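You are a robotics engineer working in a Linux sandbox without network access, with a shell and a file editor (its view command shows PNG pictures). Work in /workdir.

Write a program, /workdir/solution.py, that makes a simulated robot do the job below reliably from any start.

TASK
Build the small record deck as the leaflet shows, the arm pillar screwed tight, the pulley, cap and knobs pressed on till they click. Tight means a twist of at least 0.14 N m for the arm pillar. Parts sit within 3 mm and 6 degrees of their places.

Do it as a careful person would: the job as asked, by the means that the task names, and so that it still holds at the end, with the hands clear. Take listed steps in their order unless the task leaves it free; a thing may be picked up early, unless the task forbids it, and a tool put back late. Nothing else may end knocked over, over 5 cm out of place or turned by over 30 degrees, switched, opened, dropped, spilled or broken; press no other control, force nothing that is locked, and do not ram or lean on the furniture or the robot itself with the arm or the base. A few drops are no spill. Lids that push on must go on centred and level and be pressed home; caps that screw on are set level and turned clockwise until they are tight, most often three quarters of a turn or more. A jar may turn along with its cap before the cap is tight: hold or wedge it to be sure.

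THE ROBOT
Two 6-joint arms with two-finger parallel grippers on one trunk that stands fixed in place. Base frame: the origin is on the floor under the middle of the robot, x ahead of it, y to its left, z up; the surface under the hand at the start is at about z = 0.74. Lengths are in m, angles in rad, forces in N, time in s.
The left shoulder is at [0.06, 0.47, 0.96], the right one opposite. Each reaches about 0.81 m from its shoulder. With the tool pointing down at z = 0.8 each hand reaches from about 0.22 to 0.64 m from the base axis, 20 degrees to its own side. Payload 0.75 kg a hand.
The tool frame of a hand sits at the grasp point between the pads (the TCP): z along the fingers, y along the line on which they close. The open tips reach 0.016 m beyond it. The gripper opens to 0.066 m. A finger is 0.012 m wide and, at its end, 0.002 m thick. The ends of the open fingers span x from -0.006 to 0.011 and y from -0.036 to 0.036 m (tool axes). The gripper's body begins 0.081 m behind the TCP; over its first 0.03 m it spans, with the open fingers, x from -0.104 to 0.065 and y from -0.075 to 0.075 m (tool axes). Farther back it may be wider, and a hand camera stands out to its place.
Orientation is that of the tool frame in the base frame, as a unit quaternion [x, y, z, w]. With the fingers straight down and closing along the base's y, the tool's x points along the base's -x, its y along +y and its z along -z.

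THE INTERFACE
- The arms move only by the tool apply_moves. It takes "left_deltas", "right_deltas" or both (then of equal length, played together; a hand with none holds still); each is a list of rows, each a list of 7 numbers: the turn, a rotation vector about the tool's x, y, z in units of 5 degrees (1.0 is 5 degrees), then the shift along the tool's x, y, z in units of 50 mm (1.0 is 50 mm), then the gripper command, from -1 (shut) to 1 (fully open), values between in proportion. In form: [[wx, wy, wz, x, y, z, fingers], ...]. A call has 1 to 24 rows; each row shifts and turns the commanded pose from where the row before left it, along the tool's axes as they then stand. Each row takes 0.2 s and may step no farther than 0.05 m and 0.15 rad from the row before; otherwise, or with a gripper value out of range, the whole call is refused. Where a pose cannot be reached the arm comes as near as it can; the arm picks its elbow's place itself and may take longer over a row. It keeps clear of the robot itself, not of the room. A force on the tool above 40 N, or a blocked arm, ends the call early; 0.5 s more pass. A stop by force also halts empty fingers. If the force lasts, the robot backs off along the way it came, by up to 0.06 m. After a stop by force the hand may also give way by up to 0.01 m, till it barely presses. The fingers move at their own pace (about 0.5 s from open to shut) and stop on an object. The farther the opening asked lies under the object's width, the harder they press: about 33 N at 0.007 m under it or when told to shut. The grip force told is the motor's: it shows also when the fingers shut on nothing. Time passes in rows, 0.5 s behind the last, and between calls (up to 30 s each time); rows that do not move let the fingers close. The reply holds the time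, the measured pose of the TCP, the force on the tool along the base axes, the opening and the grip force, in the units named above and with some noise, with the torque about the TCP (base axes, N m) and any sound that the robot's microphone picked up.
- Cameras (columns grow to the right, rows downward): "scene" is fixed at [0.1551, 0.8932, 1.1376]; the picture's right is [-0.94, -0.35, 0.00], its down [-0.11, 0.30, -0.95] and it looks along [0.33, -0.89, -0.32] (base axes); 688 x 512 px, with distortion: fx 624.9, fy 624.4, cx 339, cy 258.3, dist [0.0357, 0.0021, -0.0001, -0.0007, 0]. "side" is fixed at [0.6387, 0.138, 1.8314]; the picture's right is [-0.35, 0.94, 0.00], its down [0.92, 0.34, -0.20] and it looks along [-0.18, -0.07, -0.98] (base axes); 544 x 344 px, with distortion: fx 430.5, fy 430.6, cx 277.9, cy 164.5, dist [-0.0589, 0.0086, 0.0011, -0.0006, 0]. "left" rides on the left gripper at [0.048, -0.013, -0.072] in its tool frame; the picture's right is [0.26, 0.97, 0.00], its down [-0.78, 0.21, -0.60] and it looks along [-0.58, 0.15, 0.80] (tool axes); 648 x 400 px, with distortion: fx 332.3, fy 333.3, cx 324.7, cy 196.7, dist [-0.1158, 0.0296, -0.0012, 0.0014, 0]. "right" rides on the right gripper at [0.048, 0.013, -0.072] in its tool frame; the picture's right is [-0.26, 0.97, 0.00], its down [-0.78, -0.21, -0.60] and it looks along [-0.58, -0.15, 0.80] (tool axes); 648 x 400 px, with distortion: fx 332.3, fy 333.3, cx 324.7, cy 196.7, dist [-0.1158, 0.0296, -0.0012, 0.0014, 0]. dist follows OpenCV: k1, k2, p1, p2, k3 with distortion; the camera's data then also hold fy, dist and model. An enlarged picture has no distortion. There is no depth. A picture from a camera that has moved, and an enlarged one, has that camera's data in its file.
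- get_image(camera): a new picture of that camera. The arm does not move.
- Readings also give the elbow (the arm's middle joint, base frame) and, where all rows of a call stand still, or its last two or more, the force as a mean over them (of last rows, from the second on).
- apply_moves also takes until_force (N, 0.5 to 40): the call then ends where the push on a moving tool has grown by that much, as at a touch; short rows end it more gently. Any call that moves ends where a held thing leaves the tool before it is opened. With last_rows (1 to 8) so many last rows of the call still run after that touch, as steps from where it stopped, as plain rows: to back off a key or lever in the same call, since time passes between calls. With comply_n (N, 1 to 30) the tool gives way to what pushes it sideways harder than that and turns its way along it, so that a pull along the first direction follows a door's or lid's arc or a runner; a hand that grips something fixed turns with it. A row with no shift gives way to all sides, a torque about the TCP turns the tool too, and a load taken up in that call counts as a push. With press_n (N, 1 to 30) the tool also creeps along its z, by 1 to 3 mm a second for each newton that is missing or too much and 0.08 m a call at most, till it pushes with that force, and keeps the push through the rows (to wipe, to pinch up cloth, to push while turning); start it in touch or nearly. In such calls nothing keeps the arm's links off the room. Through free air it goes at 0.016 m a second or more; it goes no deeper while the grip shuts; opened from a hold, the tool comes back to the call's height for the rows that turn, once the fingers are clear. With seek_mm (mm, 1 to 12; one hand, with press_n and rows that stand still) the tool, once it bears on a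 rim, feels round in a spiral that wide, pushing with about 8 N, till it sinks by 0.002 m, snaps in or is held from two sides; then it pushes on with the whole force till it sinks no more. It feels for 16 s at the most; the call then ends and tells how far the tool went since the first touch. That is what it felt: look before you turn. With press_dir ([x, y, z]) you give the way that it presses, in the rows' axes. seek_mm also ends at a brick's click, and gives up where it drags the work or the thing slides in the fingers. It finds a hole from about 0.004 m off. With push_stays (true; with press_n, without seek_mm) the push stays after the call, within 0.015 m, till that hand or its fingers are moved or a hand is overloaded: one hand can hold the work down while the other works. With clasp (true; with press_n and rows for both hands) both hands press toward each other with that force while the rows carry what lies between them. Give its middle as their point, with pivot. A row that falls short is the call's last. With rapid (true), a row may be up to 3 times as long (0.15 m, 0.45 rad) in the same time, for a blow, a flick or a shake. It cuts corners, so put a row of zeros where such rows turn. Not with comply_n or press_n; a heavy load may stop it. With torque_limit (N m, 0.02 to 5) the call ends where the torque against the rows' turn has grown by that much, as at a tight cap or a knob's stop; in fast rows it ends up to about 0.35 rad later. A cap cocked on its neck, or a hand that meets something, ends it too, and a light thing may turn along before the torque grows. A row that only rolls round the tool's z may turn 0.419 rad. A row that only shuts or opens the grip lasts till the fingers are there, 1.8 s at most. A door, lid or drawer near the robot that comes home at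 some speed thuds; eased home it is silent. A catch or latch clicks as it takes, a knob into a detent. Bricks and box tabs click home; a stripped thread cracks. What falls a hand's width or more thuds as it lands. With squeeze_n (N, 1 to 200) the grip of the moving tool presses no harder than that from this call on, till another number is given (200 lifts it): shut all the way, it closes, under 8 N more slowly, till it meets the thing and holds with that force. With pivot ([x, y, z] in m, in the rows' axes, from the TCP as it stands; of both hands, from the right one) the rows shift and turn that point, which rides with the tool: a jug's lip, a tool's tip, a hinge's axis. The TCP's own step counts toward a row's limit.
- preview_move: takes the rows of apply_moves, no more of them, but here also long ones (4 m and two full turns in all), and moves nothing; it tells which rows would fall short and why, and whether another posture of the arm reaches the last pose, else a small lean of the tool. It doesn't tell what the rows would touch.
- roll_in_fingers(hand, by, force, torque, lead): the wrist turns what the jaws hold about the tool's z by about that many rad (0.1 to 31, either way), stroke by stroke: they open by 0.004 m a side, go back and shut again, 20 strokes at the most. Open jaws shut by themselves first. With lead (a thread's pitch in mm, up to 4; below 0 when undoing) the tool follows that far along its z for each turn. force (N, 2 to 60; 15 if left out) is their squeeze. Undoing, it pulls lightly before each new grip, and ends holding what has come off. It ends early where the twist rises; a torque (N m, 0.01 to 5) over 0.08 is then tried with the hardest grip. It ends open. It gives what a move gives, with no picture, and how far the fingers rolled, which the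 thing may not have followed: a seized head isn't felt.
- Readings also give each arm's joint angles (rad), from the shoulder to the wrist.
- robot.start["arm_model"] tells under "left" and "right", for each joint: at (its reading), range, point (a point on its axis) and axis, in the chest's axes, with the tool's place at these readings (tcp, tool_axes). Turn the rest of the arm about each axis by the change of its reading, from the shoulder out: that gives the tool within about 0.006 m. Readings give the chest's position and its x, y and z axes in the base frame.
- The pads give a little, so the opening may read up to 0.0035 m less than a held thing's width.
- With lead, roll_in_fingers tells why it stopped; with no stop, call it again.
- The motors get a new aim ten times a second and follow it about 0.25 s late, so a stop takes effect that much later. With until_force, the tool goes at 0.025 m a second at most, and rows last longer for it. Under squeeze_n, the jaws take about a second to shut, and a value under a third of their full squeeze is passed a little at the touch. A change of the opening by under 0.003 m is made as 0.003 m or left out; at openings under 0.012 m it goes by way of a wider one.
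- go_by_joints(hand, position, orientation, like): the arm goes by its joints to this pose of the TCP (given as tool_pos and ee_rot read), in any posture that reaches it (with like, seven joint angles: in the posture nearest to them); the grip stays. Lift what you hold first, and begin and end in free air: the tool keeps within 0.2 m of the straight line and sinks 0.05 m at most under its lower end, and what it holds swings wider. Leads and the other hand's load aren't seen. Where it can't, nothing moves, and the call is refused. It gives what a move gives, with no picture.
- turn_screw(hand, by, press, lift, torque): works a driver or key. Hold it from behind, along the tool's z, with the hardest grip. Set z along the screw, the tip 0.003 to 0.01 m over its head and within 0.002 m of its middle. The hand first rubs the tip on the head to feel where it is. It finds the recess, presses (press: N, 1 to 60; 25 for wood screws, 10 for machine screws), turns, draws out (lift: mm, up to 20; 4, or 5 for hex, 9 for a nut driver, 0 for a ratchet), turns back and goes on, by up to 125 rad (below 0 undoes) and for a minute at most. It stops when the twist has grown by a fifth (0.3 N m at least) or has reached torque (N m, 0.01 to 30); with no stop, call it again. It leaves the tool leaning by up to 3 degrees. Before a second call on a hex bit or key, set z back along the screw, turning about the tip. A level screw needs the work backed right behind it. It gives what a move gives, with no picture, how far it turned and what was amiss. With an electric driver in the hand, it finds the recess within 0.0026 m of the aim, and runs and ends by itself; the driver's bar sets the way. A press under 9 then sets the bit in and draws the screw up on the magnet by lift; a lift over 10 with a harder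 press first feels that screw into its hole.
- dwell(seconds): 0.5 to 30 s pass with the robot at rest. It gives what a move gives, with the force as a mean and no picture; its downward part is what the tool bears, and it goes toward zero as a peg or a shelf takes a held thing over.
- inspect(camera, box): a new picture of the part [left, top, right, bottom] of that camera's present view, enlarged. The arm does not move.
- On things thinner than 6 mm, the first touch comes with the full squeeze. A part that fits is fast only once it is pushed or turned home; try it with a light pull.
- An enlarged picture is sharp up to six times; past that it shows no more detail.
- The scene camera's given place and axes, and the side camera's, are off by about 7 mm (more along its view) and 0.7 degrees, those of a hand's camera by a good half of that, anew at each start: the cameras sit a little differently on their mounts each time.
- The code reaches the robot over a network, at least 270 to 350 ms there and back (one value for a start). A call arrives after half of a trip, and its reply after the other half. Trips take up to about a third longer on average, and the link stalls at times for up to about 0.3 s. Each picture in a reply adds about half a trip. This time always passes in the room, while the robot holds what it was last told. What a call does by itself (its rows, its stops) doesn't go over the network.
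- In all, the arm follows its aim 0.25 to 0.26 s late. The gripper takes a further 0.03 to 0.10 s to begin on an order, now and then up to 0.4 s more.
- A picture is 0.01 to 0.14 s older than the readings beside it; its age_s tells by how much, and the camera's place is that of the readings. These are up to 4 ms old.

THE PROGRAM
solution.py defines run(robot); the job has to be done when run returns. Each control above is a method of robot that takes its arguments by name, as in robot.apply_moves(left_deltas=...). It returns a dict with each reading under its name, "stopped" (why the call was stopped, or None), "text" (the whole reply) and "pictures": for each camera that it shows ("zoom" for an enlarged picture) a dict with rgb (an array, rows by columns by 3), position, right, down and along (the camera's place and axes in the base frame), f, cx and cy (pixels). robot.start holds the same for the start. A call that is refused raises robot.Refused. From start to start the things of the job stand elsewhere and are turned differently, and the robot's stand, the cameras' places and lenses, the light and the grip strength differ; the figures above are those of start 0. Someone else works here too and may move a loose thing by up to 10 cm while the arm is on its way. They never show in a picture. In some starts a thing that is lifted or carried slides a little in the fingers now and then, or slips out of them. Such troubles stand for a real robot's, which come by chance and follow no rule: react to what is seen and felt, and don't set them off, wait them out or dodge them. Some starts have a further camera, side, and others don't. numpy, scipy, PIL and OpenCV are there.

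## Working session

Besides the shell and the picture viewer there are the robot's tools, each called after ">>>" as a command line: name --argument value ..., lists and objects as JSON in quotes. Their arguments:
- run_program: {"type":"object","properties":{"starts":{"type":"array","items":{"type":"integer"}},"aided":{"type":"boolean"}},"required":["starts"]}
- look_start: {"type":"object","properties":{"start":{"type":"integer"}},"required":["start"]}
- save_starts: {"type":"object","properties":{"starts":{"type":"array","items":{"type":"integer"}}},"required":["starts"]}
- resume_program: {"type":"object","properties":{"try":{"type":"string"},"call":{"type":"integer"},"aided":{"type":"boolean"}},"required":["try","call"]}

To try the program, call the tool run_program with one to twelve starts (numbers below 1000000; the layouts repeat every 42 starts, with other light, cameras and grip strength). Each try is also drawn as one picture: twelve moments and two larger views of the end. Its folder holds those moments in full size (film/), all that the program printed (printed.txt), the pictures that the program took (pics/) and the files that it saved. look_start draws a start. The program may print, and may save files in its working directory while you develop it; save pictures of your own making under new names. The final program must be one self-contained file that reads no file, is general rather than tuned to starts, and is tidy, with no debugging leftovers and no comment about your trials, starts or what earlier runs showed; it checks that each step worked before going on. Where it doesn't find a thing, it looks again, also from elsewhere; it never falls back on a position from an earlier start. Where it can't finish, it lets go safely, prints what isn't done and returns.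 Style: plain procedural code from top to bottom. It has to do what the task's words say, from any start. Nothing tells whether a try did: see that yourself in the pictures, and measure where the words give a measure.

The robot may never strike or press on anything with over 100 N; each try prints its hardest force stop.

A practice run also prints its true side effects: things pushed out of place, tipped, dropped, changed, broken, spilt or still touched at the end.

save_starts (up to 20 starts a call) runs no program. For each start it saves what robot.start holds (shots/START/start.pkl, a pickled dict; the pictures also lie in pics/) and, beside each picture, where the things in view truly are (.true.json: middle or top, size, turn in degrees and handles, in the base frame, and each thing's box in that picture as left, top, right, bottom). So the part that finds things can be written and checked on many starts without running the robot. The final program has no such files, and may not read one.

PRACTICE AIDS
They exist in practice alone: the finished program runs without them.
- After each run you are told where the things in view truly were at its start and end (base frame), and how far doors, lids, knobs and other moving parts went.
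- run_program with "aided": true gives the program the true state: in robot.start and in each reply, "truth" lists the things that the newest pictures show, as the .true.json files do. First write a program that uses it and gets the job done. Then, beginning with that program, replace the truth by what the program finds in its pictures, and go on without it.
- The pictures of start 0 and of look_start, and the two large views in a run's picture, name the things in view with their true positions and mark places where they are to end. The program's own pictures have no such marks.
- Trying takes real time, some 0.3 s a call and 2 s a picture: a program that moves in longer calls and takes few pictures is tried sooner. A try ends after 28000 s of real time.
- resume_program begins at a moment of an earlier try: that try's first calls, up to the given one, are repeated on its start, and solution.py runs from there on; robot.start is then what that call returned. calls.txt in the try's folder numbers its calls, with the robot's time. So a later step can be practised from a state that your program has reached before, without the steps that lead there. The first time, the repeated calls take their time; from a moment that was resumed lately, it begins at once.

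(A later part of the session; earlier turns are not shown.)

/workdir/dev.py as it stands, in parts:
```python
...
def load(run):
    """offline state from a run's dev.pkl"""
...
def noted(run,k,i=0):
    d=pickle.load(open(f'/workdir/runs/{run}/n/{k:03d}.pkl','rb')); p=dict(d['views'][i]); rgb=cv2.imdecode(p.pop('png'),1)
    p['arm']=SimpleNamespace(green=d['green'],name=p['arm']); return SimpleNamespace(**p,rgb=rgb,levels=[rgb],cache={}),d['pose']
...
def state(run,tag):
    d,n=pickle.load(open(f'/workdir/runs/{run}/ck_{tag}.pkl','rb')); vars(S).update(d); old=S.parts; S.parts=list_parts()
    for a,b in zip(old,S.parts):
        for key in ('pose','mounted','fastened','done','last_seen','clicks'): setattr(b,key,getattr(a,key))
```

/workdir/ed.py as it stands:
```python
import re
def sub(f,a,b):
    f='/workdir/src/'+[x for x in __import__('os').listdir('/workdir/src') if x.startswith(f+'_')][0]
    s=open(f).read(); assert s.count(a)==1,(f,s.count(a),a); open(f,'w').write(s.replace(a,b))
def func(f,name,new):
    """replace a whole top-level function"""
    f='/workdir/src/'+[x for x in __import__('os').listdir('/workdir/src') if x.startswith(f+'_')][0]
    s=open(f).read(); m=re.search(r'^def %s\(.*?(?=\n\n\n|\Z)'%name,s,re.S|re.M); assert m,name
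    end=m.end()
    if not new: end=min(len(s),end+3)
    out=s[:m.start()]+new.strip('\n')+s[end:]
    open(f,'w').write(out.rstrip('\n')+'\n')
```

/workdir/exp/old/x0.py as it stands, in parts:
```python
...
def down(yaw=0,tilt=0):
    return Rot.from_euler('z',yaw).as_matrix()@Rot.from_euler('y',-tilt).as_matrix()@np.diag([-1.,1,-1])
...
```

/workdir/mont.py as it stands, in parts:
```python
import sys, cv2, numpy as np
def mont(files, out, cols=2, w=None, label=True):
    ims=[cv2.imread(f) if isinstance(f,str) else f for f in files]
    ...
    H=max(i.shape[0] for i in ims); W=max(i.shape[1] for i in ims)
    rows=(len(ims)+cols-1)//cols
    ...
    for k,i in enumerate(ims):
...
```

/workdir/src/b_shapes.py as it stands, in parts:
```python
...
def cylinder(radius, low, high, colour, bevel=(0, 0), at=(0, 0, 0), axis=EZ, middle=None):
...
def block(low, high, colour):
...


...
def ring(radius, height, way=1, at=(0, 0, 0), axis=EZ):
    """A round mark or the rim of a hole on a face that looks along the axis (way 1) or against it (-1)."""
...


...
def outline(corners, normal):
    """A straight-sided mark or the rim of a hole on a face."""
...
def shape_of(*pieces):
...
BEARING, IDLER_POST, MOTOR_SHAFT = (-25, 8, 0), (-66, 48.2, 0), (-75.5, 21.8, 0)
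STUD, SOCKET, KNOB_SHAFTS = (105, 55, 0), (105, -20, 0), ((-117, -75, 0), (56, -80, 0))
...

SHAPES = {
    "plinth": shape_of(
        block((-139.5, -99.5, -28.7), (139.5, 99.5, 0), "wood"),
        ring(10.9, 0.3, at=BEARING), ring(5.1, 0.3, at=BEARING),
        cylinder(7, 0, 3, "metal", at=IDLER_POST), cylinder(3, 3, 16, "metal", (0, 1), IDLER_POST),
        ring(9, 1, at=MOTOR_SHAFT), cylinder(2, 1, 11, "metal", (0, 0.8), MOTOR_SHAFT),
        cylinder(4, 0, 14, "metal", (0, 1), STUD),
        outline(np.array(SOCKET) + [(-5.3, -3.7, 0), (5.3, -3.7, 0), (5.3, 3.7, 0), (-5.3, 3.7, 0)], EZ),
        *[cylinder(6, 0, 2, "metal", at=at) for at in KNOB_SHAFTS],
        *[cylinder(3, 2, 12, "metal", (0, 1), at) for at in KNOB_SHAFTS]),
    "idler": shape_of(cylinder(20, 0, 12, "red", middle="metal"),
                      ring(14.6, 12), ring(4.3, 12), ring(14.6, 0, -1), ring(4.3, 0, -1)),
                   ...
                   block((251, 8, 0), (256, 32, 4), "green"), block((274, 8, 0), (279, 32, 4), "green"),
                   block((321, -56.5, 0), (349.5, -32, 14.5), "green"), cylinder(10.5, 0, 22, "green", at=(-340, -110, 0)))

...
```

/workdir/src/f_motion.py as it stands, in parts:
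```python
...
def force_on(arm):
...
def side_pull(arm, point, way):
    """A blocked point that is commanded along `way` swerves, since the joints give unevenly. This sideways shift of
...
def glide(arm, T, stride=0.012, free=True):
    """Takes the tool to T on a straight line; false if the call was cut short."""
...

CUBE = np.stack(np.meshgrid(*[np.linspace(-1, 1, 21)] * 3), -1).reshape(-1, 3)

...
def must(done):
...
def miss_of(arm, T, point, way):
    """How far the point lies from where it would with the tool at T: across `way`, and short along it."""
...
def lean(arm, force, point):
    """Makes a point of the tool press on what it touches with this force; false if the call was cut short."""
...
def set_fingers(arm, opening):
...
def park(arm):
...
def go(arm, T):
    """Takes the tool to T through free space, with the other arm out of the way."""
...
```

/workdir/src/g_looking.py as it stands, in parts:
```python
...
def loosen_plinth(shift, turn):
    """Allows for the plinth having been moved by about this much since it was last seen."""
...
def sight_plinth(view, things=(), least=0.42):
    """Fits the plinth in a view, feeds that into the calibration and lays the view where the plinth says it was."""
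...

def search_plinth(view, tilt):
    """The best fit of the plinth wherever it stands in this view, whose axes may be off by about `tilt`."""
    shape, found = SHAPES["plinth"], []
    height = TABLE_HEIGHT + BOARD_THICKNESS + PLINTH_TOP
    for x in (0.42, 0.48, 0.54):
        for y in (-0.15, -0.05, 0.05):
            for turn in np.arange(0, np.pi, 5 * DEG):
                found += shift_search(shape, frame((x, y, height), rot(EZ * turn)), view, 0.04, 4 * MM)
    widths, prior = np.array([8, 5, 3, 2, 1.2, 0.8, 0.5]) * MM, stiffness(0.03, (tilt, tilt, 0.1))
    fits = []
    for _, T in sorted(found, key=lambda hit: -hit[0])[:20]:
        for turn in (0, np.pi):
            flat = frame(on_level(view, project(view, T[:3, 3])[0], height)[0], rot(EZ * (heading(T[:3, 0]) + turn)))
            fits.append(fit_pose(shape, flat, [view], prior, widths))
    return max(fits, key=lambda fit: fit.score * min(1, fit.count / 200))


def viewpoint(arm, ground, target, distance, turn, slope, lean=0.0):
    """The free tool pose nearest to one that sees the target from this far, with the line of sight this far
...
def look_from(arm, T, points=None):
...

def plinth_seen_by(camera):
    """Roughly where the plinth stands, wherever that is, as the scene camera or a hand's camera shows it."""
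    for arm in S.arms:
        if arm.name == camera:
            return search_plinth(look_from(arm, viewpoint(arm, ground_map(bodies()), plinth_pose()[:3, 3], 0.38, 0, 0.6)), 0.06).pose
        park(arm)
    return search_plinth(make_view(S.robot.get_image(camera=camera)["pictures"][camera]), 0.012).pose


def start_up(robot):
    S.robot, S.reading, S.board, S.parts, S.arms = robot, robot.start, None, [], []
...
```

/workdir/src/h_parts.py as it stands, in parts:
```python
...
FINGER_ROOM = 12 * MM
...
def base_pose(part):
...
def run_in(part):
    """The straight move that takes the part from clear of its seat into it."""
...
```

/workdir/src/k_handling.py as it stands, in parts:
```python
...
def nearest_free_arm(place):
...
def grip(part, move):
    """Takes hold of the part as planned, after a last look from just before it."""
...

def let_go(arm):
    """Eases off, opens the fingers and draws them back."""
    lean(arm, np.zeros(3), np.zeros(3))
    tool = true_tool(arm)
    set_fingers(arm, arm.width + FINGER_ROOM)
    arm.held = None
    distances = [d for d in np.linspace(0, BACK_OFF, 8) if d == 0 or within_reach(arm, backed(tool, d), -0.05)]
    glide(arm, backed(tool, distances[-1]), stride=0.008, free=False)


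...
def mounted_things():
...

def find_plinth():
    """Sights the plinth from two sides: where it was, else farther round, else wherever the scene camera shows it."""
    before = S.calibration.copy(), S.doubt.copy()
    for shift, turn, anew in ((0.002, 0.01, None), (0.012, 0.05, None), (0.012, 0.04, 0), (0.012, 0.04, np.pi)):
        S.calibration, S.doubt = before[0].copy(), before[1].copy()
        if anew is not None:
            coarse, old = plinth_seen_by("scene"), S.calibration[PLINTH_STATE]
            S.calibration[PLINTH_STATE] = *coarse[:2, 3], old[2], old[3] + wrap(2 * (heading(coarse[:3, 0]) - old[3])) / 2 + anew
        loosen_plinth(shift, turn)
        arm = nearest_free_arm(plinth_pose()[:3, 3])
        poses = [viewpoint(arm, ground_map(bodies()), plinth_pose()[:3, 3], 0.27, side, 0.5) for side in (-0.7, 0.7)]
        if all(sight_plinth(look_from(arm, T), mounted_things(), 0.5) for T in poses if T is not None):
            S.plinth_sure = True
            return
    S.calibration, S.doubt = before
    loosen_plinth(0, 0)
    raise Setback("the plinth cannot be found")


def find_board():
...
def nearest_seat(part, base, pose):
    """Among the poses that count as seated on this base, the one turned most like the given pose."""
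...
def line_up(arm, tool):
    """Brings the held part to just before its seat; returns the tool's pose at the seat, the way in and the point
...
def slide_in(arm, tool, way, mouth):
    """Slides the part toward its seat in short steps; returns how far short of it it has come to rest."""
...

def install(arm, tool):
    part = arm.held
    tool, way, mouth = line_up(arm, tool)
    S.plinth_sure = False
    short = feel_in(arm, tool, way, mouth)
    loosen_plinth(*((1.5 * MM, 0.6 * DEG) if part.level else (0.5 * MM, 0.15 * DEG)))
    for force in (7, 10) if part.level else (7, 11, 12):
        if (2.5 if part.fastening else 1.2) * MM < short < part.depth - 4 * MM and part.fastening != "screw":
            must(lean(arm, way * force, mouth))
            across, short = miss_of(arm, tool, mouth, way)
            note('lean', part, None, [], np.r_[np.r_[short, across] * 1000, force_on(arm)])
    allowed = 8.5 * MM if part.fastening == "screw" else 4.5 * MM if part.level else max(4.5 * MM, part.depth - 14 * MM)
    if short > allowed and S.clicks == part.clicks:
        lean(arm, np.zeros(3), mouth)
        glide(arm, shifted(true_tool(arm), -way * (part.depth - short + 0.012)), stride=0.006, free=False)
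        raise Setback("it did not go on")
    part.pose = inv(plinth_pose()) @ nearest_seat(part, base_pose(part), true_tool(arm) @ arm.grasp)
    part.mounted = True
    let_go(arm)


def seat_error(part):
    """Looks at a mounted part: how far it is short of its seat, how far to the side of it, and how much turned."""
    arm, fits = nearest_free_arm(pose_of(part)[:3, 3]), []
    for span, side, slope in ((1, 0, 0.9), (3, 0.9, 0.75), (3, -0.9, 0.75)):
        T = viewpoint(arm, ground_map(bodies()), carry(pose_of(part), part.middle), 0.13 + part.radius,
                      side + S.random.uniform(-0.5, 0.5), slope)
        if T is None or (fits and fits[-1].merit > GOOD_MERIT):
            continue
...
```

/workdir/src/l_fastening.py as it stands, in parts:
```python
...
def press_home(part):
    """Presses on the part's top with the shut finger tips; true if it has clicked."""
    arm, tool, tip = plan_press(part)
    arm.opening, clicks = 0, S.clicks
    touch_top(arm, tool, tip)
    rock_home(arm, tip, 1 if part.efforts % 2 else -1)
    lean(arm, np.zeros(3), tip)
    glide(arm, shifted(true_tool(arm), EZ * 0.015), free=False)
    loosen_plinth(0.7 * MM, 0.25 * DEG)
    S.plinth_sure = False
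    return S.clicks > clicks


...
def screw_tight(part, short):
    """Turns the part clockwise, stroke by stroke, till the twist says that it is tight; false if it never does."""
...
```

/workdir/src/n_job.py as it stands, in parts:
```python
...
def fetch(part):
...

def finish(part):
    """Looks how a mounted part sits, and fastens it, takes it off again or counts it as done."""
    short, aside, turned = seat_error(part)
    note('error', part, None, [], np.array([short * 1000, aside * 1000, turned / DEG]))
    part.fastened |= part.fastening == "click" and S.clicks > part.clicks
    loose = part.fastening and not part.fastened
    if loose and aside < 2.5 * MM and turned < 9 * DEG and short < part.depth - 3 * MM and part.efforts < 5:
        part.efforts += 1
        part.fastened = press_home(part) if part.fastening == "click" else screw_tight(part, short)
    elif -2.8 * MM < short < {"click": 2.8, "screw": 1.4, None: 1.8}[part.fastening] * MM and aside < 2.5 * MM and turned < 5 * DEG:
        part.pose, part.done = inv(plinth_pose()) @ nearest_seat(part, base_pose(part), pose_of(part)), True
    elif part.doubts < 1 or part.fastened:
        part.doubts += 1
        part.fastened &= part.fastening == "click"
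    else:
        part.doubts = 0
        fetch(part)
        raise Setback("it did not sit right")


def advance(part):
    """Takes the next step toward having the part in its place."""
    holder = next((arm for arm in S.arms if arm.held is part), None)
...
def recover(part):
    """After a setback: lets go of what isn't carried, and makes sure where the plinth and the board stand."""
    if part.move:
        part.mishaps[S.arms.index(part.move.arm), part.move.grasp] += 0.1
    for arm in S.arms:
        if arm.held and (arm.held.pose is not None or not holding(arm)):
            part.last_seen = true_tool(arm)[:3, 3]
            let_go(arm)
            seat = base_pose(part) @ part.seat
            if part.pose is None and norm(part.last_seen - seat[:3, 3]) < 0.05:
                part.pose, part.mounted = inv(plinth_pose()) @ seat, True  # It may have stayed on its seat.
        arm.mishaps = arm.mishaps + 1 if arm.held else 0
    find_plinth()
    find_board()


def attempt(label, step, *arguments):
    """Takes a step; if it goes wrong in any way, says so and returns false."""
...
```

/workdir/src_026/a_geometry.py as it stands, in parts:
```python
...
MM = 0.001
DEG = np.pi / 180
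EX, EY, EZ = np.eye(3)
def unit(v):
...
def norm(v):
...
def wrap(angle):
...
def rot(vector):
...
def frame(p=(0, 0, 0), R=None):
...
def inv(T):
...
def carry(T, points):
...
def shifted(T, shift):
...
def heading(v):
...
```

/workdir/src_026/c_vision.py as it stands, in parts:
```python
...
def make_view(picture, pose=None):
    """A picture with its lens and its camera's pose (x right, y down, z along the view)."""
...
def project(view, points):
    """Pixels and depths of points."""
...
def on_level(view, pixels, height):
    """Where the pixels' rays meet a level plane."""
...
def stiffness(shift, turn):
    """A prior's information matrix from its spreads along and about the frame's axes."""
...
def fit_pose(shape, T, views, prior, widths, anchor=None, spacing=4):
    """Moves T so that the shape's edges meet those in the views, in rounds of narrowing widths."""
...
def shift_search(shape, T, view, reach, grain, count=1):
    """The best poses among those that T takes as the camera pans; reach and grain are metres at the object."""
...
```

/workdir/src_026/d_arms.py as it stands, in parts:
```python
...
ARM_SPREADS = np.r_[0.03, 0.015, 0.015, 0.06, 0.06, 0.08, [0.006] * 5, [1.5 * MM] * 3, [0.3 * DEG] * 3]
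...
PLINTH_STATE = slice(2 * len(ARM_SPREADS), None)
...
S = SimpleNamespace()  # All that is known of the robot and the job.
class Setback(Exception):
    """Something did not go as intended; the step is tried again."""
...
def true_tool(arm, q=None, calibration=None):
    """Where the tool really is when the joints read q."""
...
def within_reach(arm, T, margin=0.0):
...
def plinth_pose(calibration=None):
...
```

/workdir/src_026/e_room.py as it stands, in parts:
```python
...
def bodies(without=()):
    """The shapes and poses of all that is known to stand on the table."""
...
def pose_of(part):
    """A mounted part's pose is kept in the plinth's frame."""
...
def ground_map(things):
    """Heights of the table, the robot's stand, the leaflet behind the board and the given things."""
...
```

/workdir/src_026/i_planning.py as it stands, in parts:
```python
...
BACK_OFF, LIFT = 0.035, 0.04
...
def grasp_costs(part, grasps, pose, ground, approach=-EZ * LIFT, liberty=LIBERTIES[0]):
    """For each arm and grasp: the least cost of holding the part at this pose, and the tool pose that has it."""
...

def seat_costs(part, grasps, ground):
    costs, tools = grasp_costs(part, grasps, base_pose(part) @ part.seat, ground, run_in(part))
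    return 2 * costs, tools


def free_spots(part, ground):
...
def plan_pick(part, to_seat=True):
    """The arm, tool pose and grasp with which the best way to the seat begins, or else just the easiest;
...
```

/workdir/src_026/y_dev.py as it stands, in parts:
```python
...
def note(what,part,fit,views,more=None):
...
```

View /workdir/tmp/m.png

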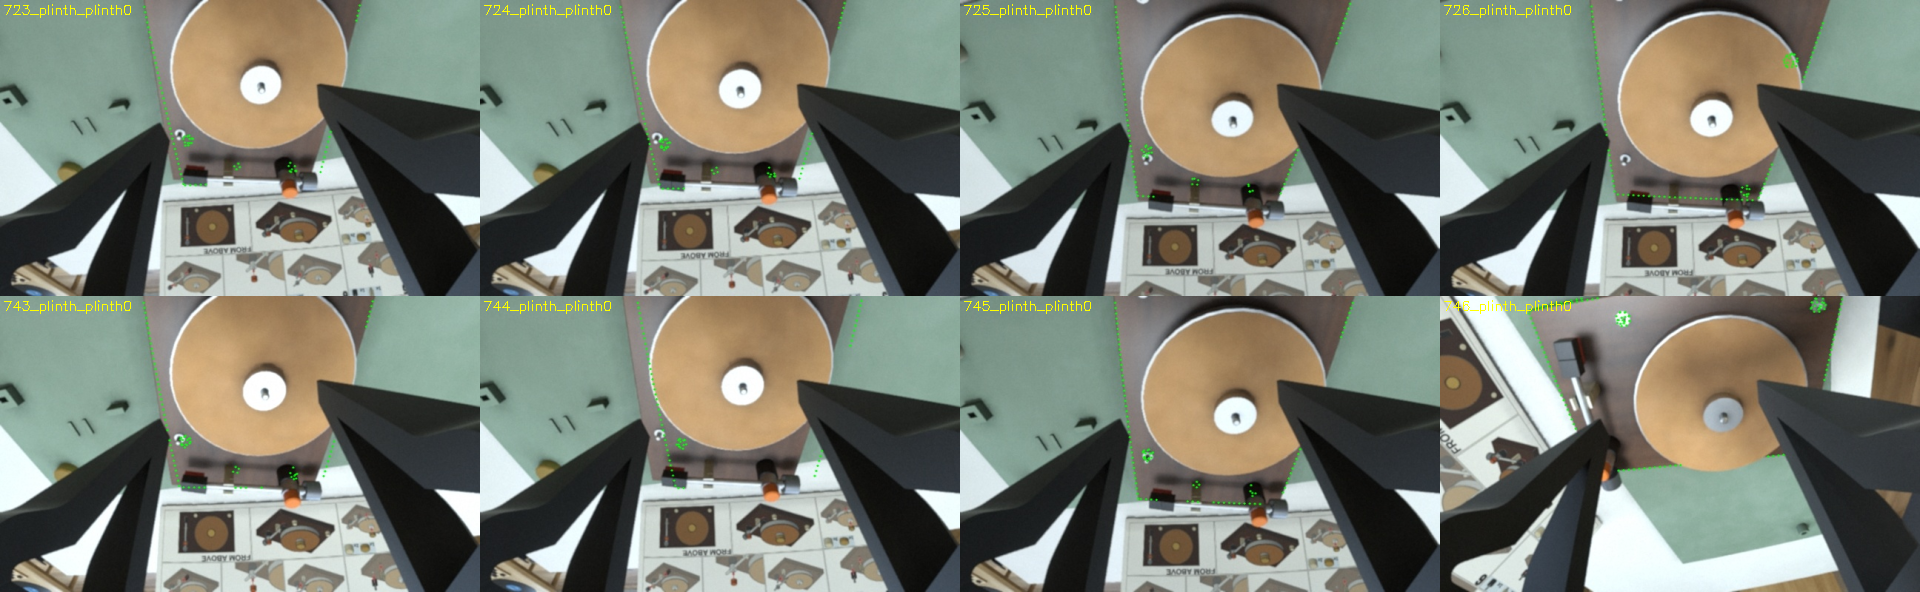

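```bash
cd /workdir && sed -n 1,100p src/b_shapes.py; sed -n 185,228p src/c_vision.py
```

```text
# ---------------------------------------------------------------- shapes
# A shape holds convex solids (for hiding and for clearance) and points on its edges. An edge point is a row of:
# place, step to the next point, the normals of the two faces that meet there, and the number of its solid piece.
# The measures of the pieces are in millimetres.

def line(a, b, normal_a, normal_b, tag=0):
    n = max(2, int(norm(b - a) / (0.5 * MM)))
    rest = np.r_[(b - a) / n, normal_a, normal_b, tag]
    return np.c_[a + np.outer((np.arange(n) + 0.5) / n, b - a), np.tile(rest, (n, 1))]


def circle(centre, axis, radius, face_a, face_b):
    """A round edge; each face's normal is given as (outward, along the axis)."""
    n = max(16, int(2 * np.pi * radius / (0.5 * MM)))
    a = np.arange(n) * 2 * np.pi / n
    out = np.c_[np.cos(a), np.sin(a), 0 * a] @ swing(EZ, axis).T
    normals = [unit(f[0] * out + f[1] * axis) for f in (face_a, face_b)]
    return np.c_[centre + radius * out, np.cross(axis, out) * 2 * np.pi * radius / n, *normals, 0 * a]


def piece(edges=(), solids=(), barrels=(), patches=()):
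    return SimpleNamespace(edges=list(edges), solids=list(solids), barrels=list(barrels), patches=list(patches))


def convex(normals, offsets, corners, radius=0, axis=None):
    centre = (corners.min(0) + corners.max(0)) / 2
    return SimpleNamespace(normals=np.array(normals), offsets=np.array(offsets), corners=corners, centre=centre,
                           bound=np.linalg.norm(corners - centre, axis=1).max(), radius=radius, axis=axis)


def cylinder(radius, low, high, colour, bevel=(0, 0), at=(0, 0, 0), axis=EZ, middle=None):
    r, low, high, at = radius * MM, low * MM, high * MM, np.array(at) * MM
    edges = []
    for end, cut, way in ((low, bevel[0] * MM, -1), (high, bevel[1] * MM, 1)):
        if cut:
            edges.append(circle(at + axis * (end - way * cut), axis, r, (1, 0), (1, way)))
        edges.append(circle(at + axis * end, axis, r - cut, (1, way if cut else 0), (0, way)))
    a = np.arange(16) * np.pi / 8
    rim = r * np.c_[np.cos(a), np.sin(a), 0 * a] @ swing(EZ, axis).T
    solid = convex([axis, -axis], [at @ axis + high, -at @ axis - low],
                   np.r_[at + rim + axis * low, at + rim + axis * high], r, axis)
    patches = [(at + out + axis * height, out / r, colour) for out in rim
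               for height in np.arange(low + 3 * MM, high - 2.5 * MM, max(4 * MM, (high - low) / 6))]
    for share, shade in ((1 - 3 * MM / r, colour), (0.5, middle or colour))[:(radius > 5.5) + (radius > 12)]:
        patches += [(at + out * share + axis * end, axis * way, shade) for out in rim for end, way in ((low, -1), (high, 1))]
    barrel = (at + axis * (low + bevel[0] * MM), axis, high - low - sum(bevel) * MM, r)
    return piece(edges, [solid], [barrel] if barrel[2] > 1.5 * MM else [], patches)


def polyhedron(corners, colour):
    corners = np.array(corners, float) * MM
    solid = hull(corners / MM).solids[0]
    on_face = np.abs(corners @ solid.normals.T - solid.offsets).T < 0.01 * MM
    edges = [line(*corners[on_face[i] & on_face[j]], solid.normals[i], solid.normals[j])
             for i in range(len(on_face)) for j in range(i) if (on_face[i] & on_face[j]).sum() == 2]
    patches = [(0.55 * corners[own].mean(0) + 0.45 * corner, normal, colour)
               for own, normal in zip(on_face, solid.normals) if np.sort(np.ptp(corners[own], axis=0))[1] > 3.5 * MM
               for corner in corners[own]]
    return piece(edges, [solid], patches=patches)


def block(low, high, colour):
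    return polyhedron([(x, y, z) for x in (low[0], high[0]) for y in (low[1], high[1]) for z in (low[2], high[2])], colour)


def hull(corners):
    corners = np.array(corners, float) * MM
    faces = np.unique(ConvexHull(corners).equations.round(7), axis=0)
    return piece(solids=[convex(faces[:, :3], -faces[:, 3], corners)])


def ring(radius, height, way=1, at=(0, 0, 0), axis=EZ):
    """A round mark or the rim of a hole on a face that looks along the axis (way 1) or against it (-1)."""
    return piece([circle((np.array(at) + axis * height) * MM, axis, radius * MM, (0, way), (0, way))])


def end_face(radius, height, way, colour):
    """The middle of a round end: the mouth of a hole, or plain if it has a colour of its own."""
    spots = np.array([(0, 0), (1, 0), (0, 1), (-1, 0), (0, -1)]) * 0.4 * radius
    patches = [(np.r_[spot, height] * MM, EZ * way, colour) for spot in spots] * 2
    return piece(ring(radius, height, way).edges if colour == "hole" else [], patches=patches)


def ends(radius, length, colour):
    """A hole in the lower end and none in the upper."""
    return end_face(radius, 0, -1, "hole"), end_face(radius, length, 1, colour)


def outline(corners, normal):
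    """A straight-sided mark or the rim of a hole on a face."""
    corners = np.array(corners) * MM
    return piece([line(a, b, normal, normal) for a, b in zip(corners, np.roll(corners, -1, 0))])


def shape_of(*pieces):
    edges = [np.c_[e[:, :12], np.full(len(e), n if p.solids else -1)] for n, p in enumerate(pieces) for e in p.edges]
    barrels = [b + (n,) for n, p in enumerate(pieces) for b in p.barrels]
    solids = [s for p in pieces for s in p.solids]
    patches = [np.array(column) for column in zip(*[patch for p in pieces for patch in p.patches])]
        result = SimpleNamespace(pose=T, score=float(merits.mean()), count=len(merits),
                                 information=information, terms=terms)
    return result


def edge_maps(view, n):
    """Edge strength of a pyramid level across eight directions, spread by about a pixel."""
    if ("edges", n) not in view.cache:
        image = cv2.GaussianBlur(level(view, n).astype(np.float32), (0, 0), 0.6)
        gx, gy = (cv2.Sobel(image, -1, dx, 1 - dx, scale=0.175) for dx in (1, 0))
        light = image.mean(2) + 25
        xx, xy, yy = ((a * b).sum(2) / light for a, b in ((gx, gx), (gx, gy), (gy, gy)))
        maps = []
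        for a in np.arange(8) * np.pi / 8:
            across = np.cos(a) ** 2 * xx + np.sin(2 * a) * xy + np.sin(a) ** 2 * yy
            maps.append(np.pad(across * (across / (xx + yy + 1e-6)) ** 3 / (xx + yy + 2.0), 1))
        view.cache["edges", n] = np.array(maps, np.float16)
    return view.cache["edges", n]


def shift_search(shape, T, view, reach, grain, count=1):
    """The best poses among those that T takes as the camera pans; reach and grain are metres at the object."""
    eye = view.pose[:3, 3]
    edges, pixels, normals, depth = visible_edges(shape, T, view, 2)
    if len(edges) < 8:
        return []
    size = np.median(depth) / view.f
    n = int(np.clip(np.round(np.log2(grain / size)), 0, 4))
    pick = np.linspace(0, len(edges) - 1, min(len(edges), 260)).astype(int)
    half = int(np.ceil(reach / size / 2 ** n))
    maps = edge_maps(view, n)
    bins = np.round(np.arctan2(normals[pick, 1], normals[pick, 0]) / (np.pi / 8)).astype(int) % 8
    spots, steps = np.round(pixels[pick] / 2 ** n).astype(int) + 1, np.arange(-half, half + 1)
    rows = np.clip(spots[:, 1, None] + steps, 0, maps.shape[1] - 1)
    columns = np.clip(spots[:, 0, None] + steps, 0, maps.shape[2] - 1)
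    scores = maps[bins[:, None, None], rows[:, :, None], columns[:, None, :]].mean(0, dtype=np.float32)
    peaks = np.argwhere(scores >= cv2.dilate(scores, np.ones((3, 3))))
    peaks = peaks[np.argsort(-scores[peaks[:, 0], peaks[:, 1]])[:count]]
    middle, found = pixels.mean(0), []
    for row, column in peaks:
        pan = swing(*rays(view, [middle, middle + (np.array([column, row]) - half) * 2 ** n]))
        found.append((float(scores[row, column]), frame(eye + pan @ (T[:3, 3] - eye), pan @ T[:3, :3])))
    return found
```

```bash
cd /workdir && cp -r src src_028 && python3 - <<'E'
from ed import *
# shapes
sub('b','''SHAPES = {
    "plinth": shape_of(
        block((-139.5, -99.5, -28.7), (139.5, 99.5, 0), "wood"),
        ring(10.9, 0.3, at=BEARING), ring(5.1, 0.3, at=BEARING),
        cylinder(7, 0, 3, "metal", at=IDLER_POST), cylinder(3, 3, 16, "metal", (0, 1), IDLER_POST),
        ring(9, 1, at=MOTOR_SHAFT), cylinder(2, 1, 11, "metal", (0, 0.8), MOTOR_SHAFT),
        cylinder(4, 0, 14, "metal", (0, 1), STUD),
        outline(np.array(SOCKET) + [(-5.3, -3.7, 0), (5.3, -3.7, 0), (5.3, 3.7, 0), (-5.3, 3.7, 0)], EZ),
        *[cylinder(6, 0, 2, "metal", at=at) for at in KNOB_SHAFTS],
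        *[cylinder(3, 2, 12, "metal", (0, 1), at) for at in KNOB_SHAFTS]),
''','''PLINTH_PIECES = (
    block((-139.5, -99.5, -28.7), (139.5, 99.5, 0), "wood"),
    ring(10.9, 0.3, at=BEARING), ring(5.1, 0.3, at=BEARING),
    cylinder(7, 0, 3, "metal", at=IDLER_POST), cylinder(3, 3, 16, "metal", (0, 1), IDLER_POST),
    ring(9, 1, at=MOTOR_SHAFT), cylinder(2, 1, 11, "metal", (0, 0.8), MOTOR_SHAFT),
    cylinder(4, 0, 14, "metal", (0, 1), STUD),
    outline(np.array(SOCKET) + [(-5.3, -3.7, 0), (5.3, -3.7, 0), (5.3, 3.7, 0), (-5.3, 3.7, 0)], EZ),
    *[cylinder(6, 0, 2, "metal", at=at) for at in KNOB_SHAFTS],
    *[cylinder(3, 2, 12, "metal", (0, 1), at) for at in KNOB_SHAFTS])
PLINTH_WITH_PLATTER = shape_of(*PLINTH_PIECES, cylinder(85, 4, 24, "metal", at=BEARING),
                               cylinder(83, 24, 26, "cork", at=BEARING), cylinder(18.5, 26, 38, "metal", at=BEARING))

SHAPES = {
    "plinth": shape_of(*PLINTH_PIECES),
''')
sub('b','''cylinder(10.5, 0, 22, "green", at=(-340, -110, 0)))''','''cylinder(10.5, 0, 22, "green", at=(-340, -110, 0)),
                   cylinder(3, 12, 24, "green", at=(194.5, 75, 0)))''')
func('g','search_plinth','''def search_plinth(view, tilt):
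    """The best fit of the plinth wherever it stands in this view, whose axes may be off by about `tilt`."""
    covered = any(part.name == "platter" and part.mounted for part in S.parts)
    shape, height, found = PLINTH_WITH_PLATTER if covered else SHAPES["plinth"], plinth_pose()[2, 3], []
    for x in (0.42, 0.48, 0.54):
        for y in (-0.15, -0.05, 0.05):
            for turn in np.arange(0, np.pi * (1 + covered), 5 * DEG):
                found += shift_search(shape, frame((x, y, height), rot(EZ * turn)), view, 0.04, 4 * MM)
    widths, prior = np.array([8, 5, 3, 2, 1.2, 0.8, 0.5]) * MM, stiffness(0.03, (tilt, tilt, 0.1))
    fits = []
    for _, T in sorted(found, key=lambda hit: -hit[0])[:20]:
        for turn in (0, np.pi):
            flat = frame(on_level(view, project(view, T[:3, 3])[0], height)[0], rot(EZ * (heading(T[:3, 0]) + turn)))
            fits.append(fit_pose(shape, flat, [view], prior, widths))
    return max(fits, key=lambda fit: fit.score * min(1, fit.count / 200))
''')
func('g','plinth_seen_by','''def plinth_seen_by(camera):
    """Roughly where the plinth stands, wherever that is, as the scene camera or a hand's camera shows it."""
    for arm in S.arms:
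        if arm.name == camera:
            T = viewpoint(arm, ground_map(bodies()), plinth_pose()[:3, 3], 0.38, S.random.uniform(-0.3, 0.3), 0.6)
            return search_plinth(look_from(arm, T), 0.06 if S.board is None else 0.005).pose
    for arm in S.arms:
        park(arm)
    return search_plinth(make_view(S.robot.get_image(camera=camera)["pictures"][camera]), 0.012).pose
''')
func('k','find_plinth','''def find_plinth():
    """Sights the plinth from two sides: where it was, else wherever a hand's camera or the scene camera shows it."""
    before, arm = (S.calibration.copy(), S.doubt.copy()), nearest_free_arm(plinth_pose()[:3, 3])
    for camera, shift, turn in ((None, 0.002, 0.01), (arm.name, 0.005, 0.02), ("scene", 0.015, 0.04)):
        S.calibration, S.doubt = before[0].copy(), before[1].copy()
        if camera:
            coarse, old = plinth_seen_by(camera), S.calibration[PLINTH_STATE]
            S.calibration[PLINTH_STATE] = *coarse[:2, 3], old[2], old[3] + wrap(2 * (heading(coarse[:3, 0]) - old[3])) / 2
        loosen_plinth(shift, turn)
        poses = [viewpoint(arm, ground_map(bodies()), plinth_pose()[:3, 3], 0.27, side, 0.5)
                 for side in np.array([-0.7, 0, 0.7]) + S.random.uniform(-0.25, 0.25)]
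        sightings = (sight_plinth(look_from(arm, T), mounted_things(), 0.5) for T in poses if T is not None)
        if any(sightings) and any(sightings):
            S.plinth_sure = True
            return
    S.calibration, S.doubt = before
    loosen_plinth(0, 0)
    raise Setback("the plinth cannot be found")
''')
sub('k','''        sightings = (sight_plinth(look_from(arm, T), mounted_things(), 0.5) for T in poses if T is not None)
        if any(sightings) and any(sightings):
''','''        if sum(sight_plinth(look_from(arm, T), mounted_things(), 0.5) for T in poses if T is not None) > 1:
''')
sub('k','"""Sights the plinth from two sides: where it was','"""Sights the plinth from several sides: where it was')
sub('f','''CUBE = np.stack''','''def withdraw(arm, shift):
    """Draws the tool back by this shift, or by as much of it as the arm can."""
    stops = [shifted(true_tool(arm), share * shift) for share in np.linspace(0, 1, 8)]
    return glide(arm, [T for T in stops if T is stops[0] or within_reach(arm, T, -0.05)][-1], stride=0.007, free=False)


CUBE = np.stack''')
func('k','let_go','''def let_go(arm):
    """Eases off, opens the fingers and draws them back."""
    lean(arm, np.zeros(3), np.zeros(3))
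    set_fingers(arm, arm.width + FINGER_ROOM)
    arm.held = None
    withdraw(arm, -BACK_OFF * true_tool(arm)[:3, 2])
''')
func('k','feel_in','''def push_in(arm, tool, way, mouth):
    """Leans on a part that has entered for as long as it gives, and harder where it doesn't."""
    part, short = arm.held, miss_of(arm, tool, mouth, way)[1]
    forces = [7, 10, 12] if part.level else [7, 11, 12]
    while forces and short > (2.5 if part.fastening else 1.2) * MM:
        must(lean(arm, way * forces[0], mouth))
        before, short = short, miss_of(arm, tool, mouth, way)[1]
        forces = forces[1:] if before - short < 0.8 * MM else forces
        note('lean', part, None, [], np.r_[short * 1000, force_on(arm)])


def is_on(arm, tool, way, mouth):
    """Whether the held part has gone on far enough to be let go."""
    part = arm.held
    enough = {"click": 4, "screw": 5.3, None: 9 if part.level else 14}[part.fastening] * MM
    return miss_of(arm, tool, mouth, way)[1] < max(4.5 * MM, part.depth - enough) or S.clicks > part.clicks


def back_out(arm, tool, way, mouth, gap):
    """Draws the held part back till its mouth is this far before the seat's."""
    lean(arm, np.zeros(3), mouth)
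    withdraw(arm, -way * (max(arm.held.depth - miss_of(arm, tool, mouth, way)[1], 0) + gap))


def feel_in(arm, tool, way, mouth):
    """Tries the reckoned place and then those round it till the part goes on.
    It comes from the side toward which a touch makes it swerve least."""
    part, pull = arm.held, side_pull(arm, mouth, way)
    first = (EZ if part.level else unit(pull)) * (1.4 + 0.7 * arm.mishaps) * MM
    for offset in [0.4 * MM * pull / max(norm(pull), 0.6)] + [rot(way * angle * DEG) @ first for angle in (0, 180, 60, 240, 120, 300)]:
        short = slide_in(arm, shifted(tool, offset), way, mouth)
        if short < part.depth - 4 * MM and part.fastening != "screw":
            push_in(arm, tool, way, mouth)
        if is_on(arm, tool, way, mouth):
            return
        note('retry', arm.held, None, [], np.r_[offset, short] * 1000)
        back_out(arm, tool, way, mouth, 3 * MM)
''')
func('k','install','''def install(arm, tool):
    """Puts the held part on its seat. Once it has entered, it is let go there rather than torn away."""
    part = arm.held
    tool, way, mouth = line_up(arm, tool)
    S.plinth_sure = False
    attempt(part.label, feel_in, arm, tool, way, mouth)
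    loosen_plinth(*((1.5 * MM, 0.6 * DEG) if part.level else (0.5 * MM, 0.15 * DEG)))
    if not is_on(arm, tool, way, mouth):
        attempt(part.label, back_out, arm, tool, way, mouth, 8 * MM)
        if miss_of(arm, tool, mouth, way)[1] > part.depth - 3 * MM:
            raise Setback("it did not go on")
    part.pose = inv(plinth_pose()) @ nearest_seat(part, base_pose(part), true_tool(arm) @ arm.grasp)
    part.mounted = True
    let_go(arm)


def push_on(part, short):
    """Takes hold of a part that has stuck this far short of its seat and pushes it farther."""
    move, way = plan_pick(part, to_seat=False), unit(run_in(part))
    if move is None:
        raise Setback("it cannot be reached")
    grip(part, move)
    S.plinth_sure = False
    loosen_plinth(2 * MM, 0.8 * DEG)
    push_in(move.arm, shifted(true_tool(move.arm), way * (short + 1 * MM)), way, carry(move.arm.grasp, part.middle))
    part.pose = inv(plinth_pose()) @ nearest_seat(part, base_pose(part), pose_of(part))
    let_go(move.arm)
''')
sub('l','''    glide(arm, shifted(true_tool(arm), EZ * 0.015), free=False)
''','''    withdraw(arm, EZ * 0.015)
''')
func('i','seat_costs','''def seat_costs(part, grasps, ground):
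    """The costs of holding the part at its seat; a hand that lies nearly flat can't guide it straight down."""
    costs, tools = grasp_costs(part, grasps, base_pose(part) @ part.seat, ground, run_in(part))
    return 2 * costs + np.interp(-tools[..., 2, 2], (0.45, 0.55), (0 if part.level else 1.3, 0)), tools
''')
func('n','finish','''def finish(part):
    """Looks how a mounted part sits, and fastens it, pushes it farther, takes it off again or counts it as done."""
    short, aside, turned = seat_error(part)
    note('error', part, None, [], np.array([short * 1000, aside * 1000, turned / DEG]))
    part.fastened |= part.fastening == "click" and S.clicks > part.clicks
    entered = aside < 2.5 * MM and turned < 9 * DEG and short < part.depth - 3 * MM
    if entered and part.fastening and not part.fastened and part.efforts < 5:
        part.efforts += 1
        part.fastened = press_home(part) if part.fastening == "click" else screw_tight(part, short)
    elif -2.8 * MM < short < {"click": 2.8, "screw": 1.4, None: 1.8}[part.fastening] * MM and aside < 2.5 * MM and turned < 5 * DEG:
        part.pose, part.done = inv(plinth_pose()) @ nearest_seat(part, base_pose(part), pose_of(part)), True
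    elif part.doubts < 1 or part.fastened:
        part.doubts += 1
        part.fastened &= part.fastening == "click"
    elif entered and not part.fastening and short > 1.8 * MM and part.efforts < 2:
        part.efforts += 1
        push_on(part, short)
    else:
        part.doubts = 0
        fetch(part)
        raise Setback("it did not sit right")
''')
sub('n','norm(part.last_seen - seat[:3, 3]) < 0.05:','norm(part.last_seen - seat[:3, 3]) < 0.1:')
E
cat exp/run_a.py; cat mk; grep -n "S.board" src/g_*.py | head
```

```text
whole_job=run
def run(robot): dev_run(robot,whole_job)
#!/bin/bash
# mk [extra.py]: builds solution.py from the sources; with an argument adds the dev hooks and that file
cd /workdir
if [ -n "$1" ]; then cat src/[a-w]_*.py src/y_dev.py "$@" > solution.py; else cat src/[a-w]_*.py > solution.py; fi
python3 -m pyflakes solution.py 2>/dev/null | head; python3 -c "import ast;ast.parse(open('solution.py').read())"; wc -l solution.py
194:            return search_plinth(look_from(arm, T), 0.06 if S.board is None else 0.005).pose
201:    S.robot, S.reading, S.board, S.parts, S.arms = robot, robot.start, None, [], []
217:    S.board, S.calibration = None, np.r_[np.zeros(2 * len(ARM_SPREADS)), 0.48, 0, height, 0]
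247:    S.board = frame(best[:3, 3], rot(EZ * heading(best[:3, 0])))
291:    points = carry(S.board, np.c_[x.ravel(), y.ravel(), 0 * x.ravel()])
302:    fit_board(views, [S.board])
```

```bash
cd /workdir && cat > exp/sp1.py <<'E'
from dev import *
import time
state('028_start13','9counterweight')
print(S.calibration[PLINTH_STATE])
for k in (723,725,746):
    v,pose=noted('028_start13',k); v.blockers=v.blockers[:1]
    t=time.time(); f=search_plinth(v,0.005); print(k,f.score,f.count,f.pose[:3,3],heading(f.pose[:3,0]),time.time()-t)
E
./py exp/sp1.py; ./mk exp/run_a.py; ./py exp/pl1.py 2>&1 | tail -5 | cut -c1-200
```

```text
[ 0.489 -0.052  0.788 -0.148]
723 0.6429189667400529 507 [ 0.48  -0.071  0.789] -0.23542155302166395 6.588377475738525
725 0.6790537701150102 694 [ 0.48  -0.071  0.788] -0.23816578702647323 6.936084508895874
746 0.5512222712725582 658 [ 0.483 -0.052  0.788] 0.5157815347152994 6.89085054397583
2580 solution.py
```

```bash
cd /workdir && python3 - <<'E'
from ed import *
sub('g','''key=lambda hit: -hit[0])[:20]:
        for turn in (0, np.pi):''','''key=lambda hit: -hit[0])[:80 if covered else 20]:
        for turn in (0,) if covered else (0, np.pi):''')
E
./py exp/sp1.py; ./mk exp/run_a.py
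```

```text
[ 0.489 -0.052  0.788 -0.148]
723 0.6429189667400529 507 [ 0.48  -0.071  0.789] -0.23542155302166395 8.369791746139526
725 0.6824502617353647 697 [ 0.48  -0.071  0.789] -0.2337870629304107 9.651286840438843
746 0.600939675724248 595 [ 0.451 -0.082  0.788] -1.5078907235193457 9.383450984954834
2580 solution.py
```

```bash
cd /workdir && python3 - <<'E'
from ed import *
func('g','search_plinth','''def search_plinth(view, tilt):
    """The best fit of the plinth in this view, whose axes may be off by about `tilt`: round where it stood,
    and turned any way if it has not been seen before."""
    covered, seen, last = any(part.name == "platter" and part.mounted for part in S.parts), S.board is not None, plinth_pose()
    shape, found = PLINTH_WITH_PLATTER if covered else SHAPES["plinth"], []
    for shift in [(x, y, 0) for x in (-0.06, 0, 0.06) for y in (-0.09, 0, 0.09)]:
        for turn in np.arange(-40, 41, 4) if seen else np.arange(0, 180, 5):
            found += shift_search(shape, shifted(last @ frame(R=rot(EZ * turn * DEG)), shift), view, 0.04, 4 * MM)
    widths, prior = np.array([8, 5, 3, 2, 1.2, 0.8, 0.5]) * MM, stiffness(0.03, (tilt, tilt, 0.1))
    fits = []
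    for _, T in sorted(found, key=lambda hit: -hit[0])[:40 if seen else 20]:
        for turn in (0,) if seen else (0, np.pi):
            flat = frame(on_level(view, project(view, T[:3, 3])[0], last[2, 3])[0], rot(EZ * (heading(T[:3, 0]) + turn)))
            fits.append(fit_pose(shape, flat, [view], prior, widths))
    return max(fits, key=lambda fit: fit.score * min(1, fit.count / 200))
''')
sub('g','np.r_[np.zeros(2 * len(ARM_SPREADS)), 0.48, 0, height, 0]','np.r_[np.zeros(2 * len(ARM_SPREADS)), 0.48, -0.05, height, 0]')
sub('k','''            coarse, old = plinth_seen_by(camera), S.calibration[PLINTH_STATE]
            S.calibration[PLINTH_STATE] = *coarse[:2, 3], old[2], old[3] + wrap(2 * (heading(coarse[:3, 0]) - old[3])) / 2
''','''            coarse, old = plinth_seen_by(camera), S.calibration[PLINTH_STATE]
            S.calibration[PLINTH_STATE] = *coarse[:2, 3], old[2], old[3] + wrap(heading(coarse[:3, 0]) - old[3])
''')
E
./py exp/sp1.py; cat > exp/sp2.py <<'E'
from dev import *
import pickle,glob,json
for st in range(0,20):
    d=pickle.load(open(f'/workdir/shots/{st}/start.pkl','rb'))
    th=[t for f in glob.glob(f'/workdir/shots/{st}/pics/*.true.json') for t in json.load(open(f))['things'] if t['name']=='deck plinth'][0]
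    S.parts=[]; S.board=None; S.calibration=np.r_[np.zeros(2 * len(ARM_SPREADS)), 0.48, -0.05, 0.786, 0]
    f=search_plinth(make_view(d['pictures']['scene']),0.012)
    print(st,'%.2f'%f.score,(f.pose[:2,3]-th['centre'][:2])*1000,round(wrap(heading(f.pose[:3,0])-th['yaw']*DEG)/DEG),end=' | ')
E
./py exp/sp2.py
```

```text
[ 0.489 -0.052  0.788 -0.148]
723 0.6455685359527492 509 [ 0.48  -0.071  0.789] -0.23455567445243222 2.761310577392578
725 0.681951602944627 697 [ 0.48  -0.071  0.789] -0.23370682901839662 3.0028011798858643
746 0.7059094734477489 709 [ 0.48  -0.071  0.788] -0.23288930549089287 3.112013339996338
0 0.76 [ 4.924 -8.257] 1 | 1 0.68 [-8.886  4.493] 1 | 2 0.73 [-3.779 -6.442] 0 | 3 0.77 [ 3.244 -3.346] 0 | 4 0.71 [ 4.552 -2.661] 1 | 5 0.72 [-3.708 -2.019] 0 | 6 0.67 [-6.714  8.417] 1 | 7 0.53 [-15.456 -37.706] 0 | 8 0.73 [ 9.66  -0.191] 0 | 9 0.78 [ -2.886 -12.935] 0 | 10 0.79 [ 7.474 13.237] 0 | 11 0.79 [-12.001   3.719] 0 | 12 0.79 [-0.578  0.537] 0 | 13 0.77 [-10.59   19.049] 1 | 14 0.76 [3.764 1.206] 0 | 15 0.67 [17.522 -6.736] -1 | 16 0.76 [16.175 -1.475] 0 | 17 0.76 [-5.398 10.474] 0 | 18 0.79 [11.563  3.42 ] 0 | 19 0.67 [-2.258 -3.916] 0 | 
```

```bash
cd /workdir && ./mk exp/run_a.py && du -sh runs && df -h /workdir | tail -1
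```

```text
2580 solution.py
15G	runs
/dev/vda        252G   16G   66G  20% /
```

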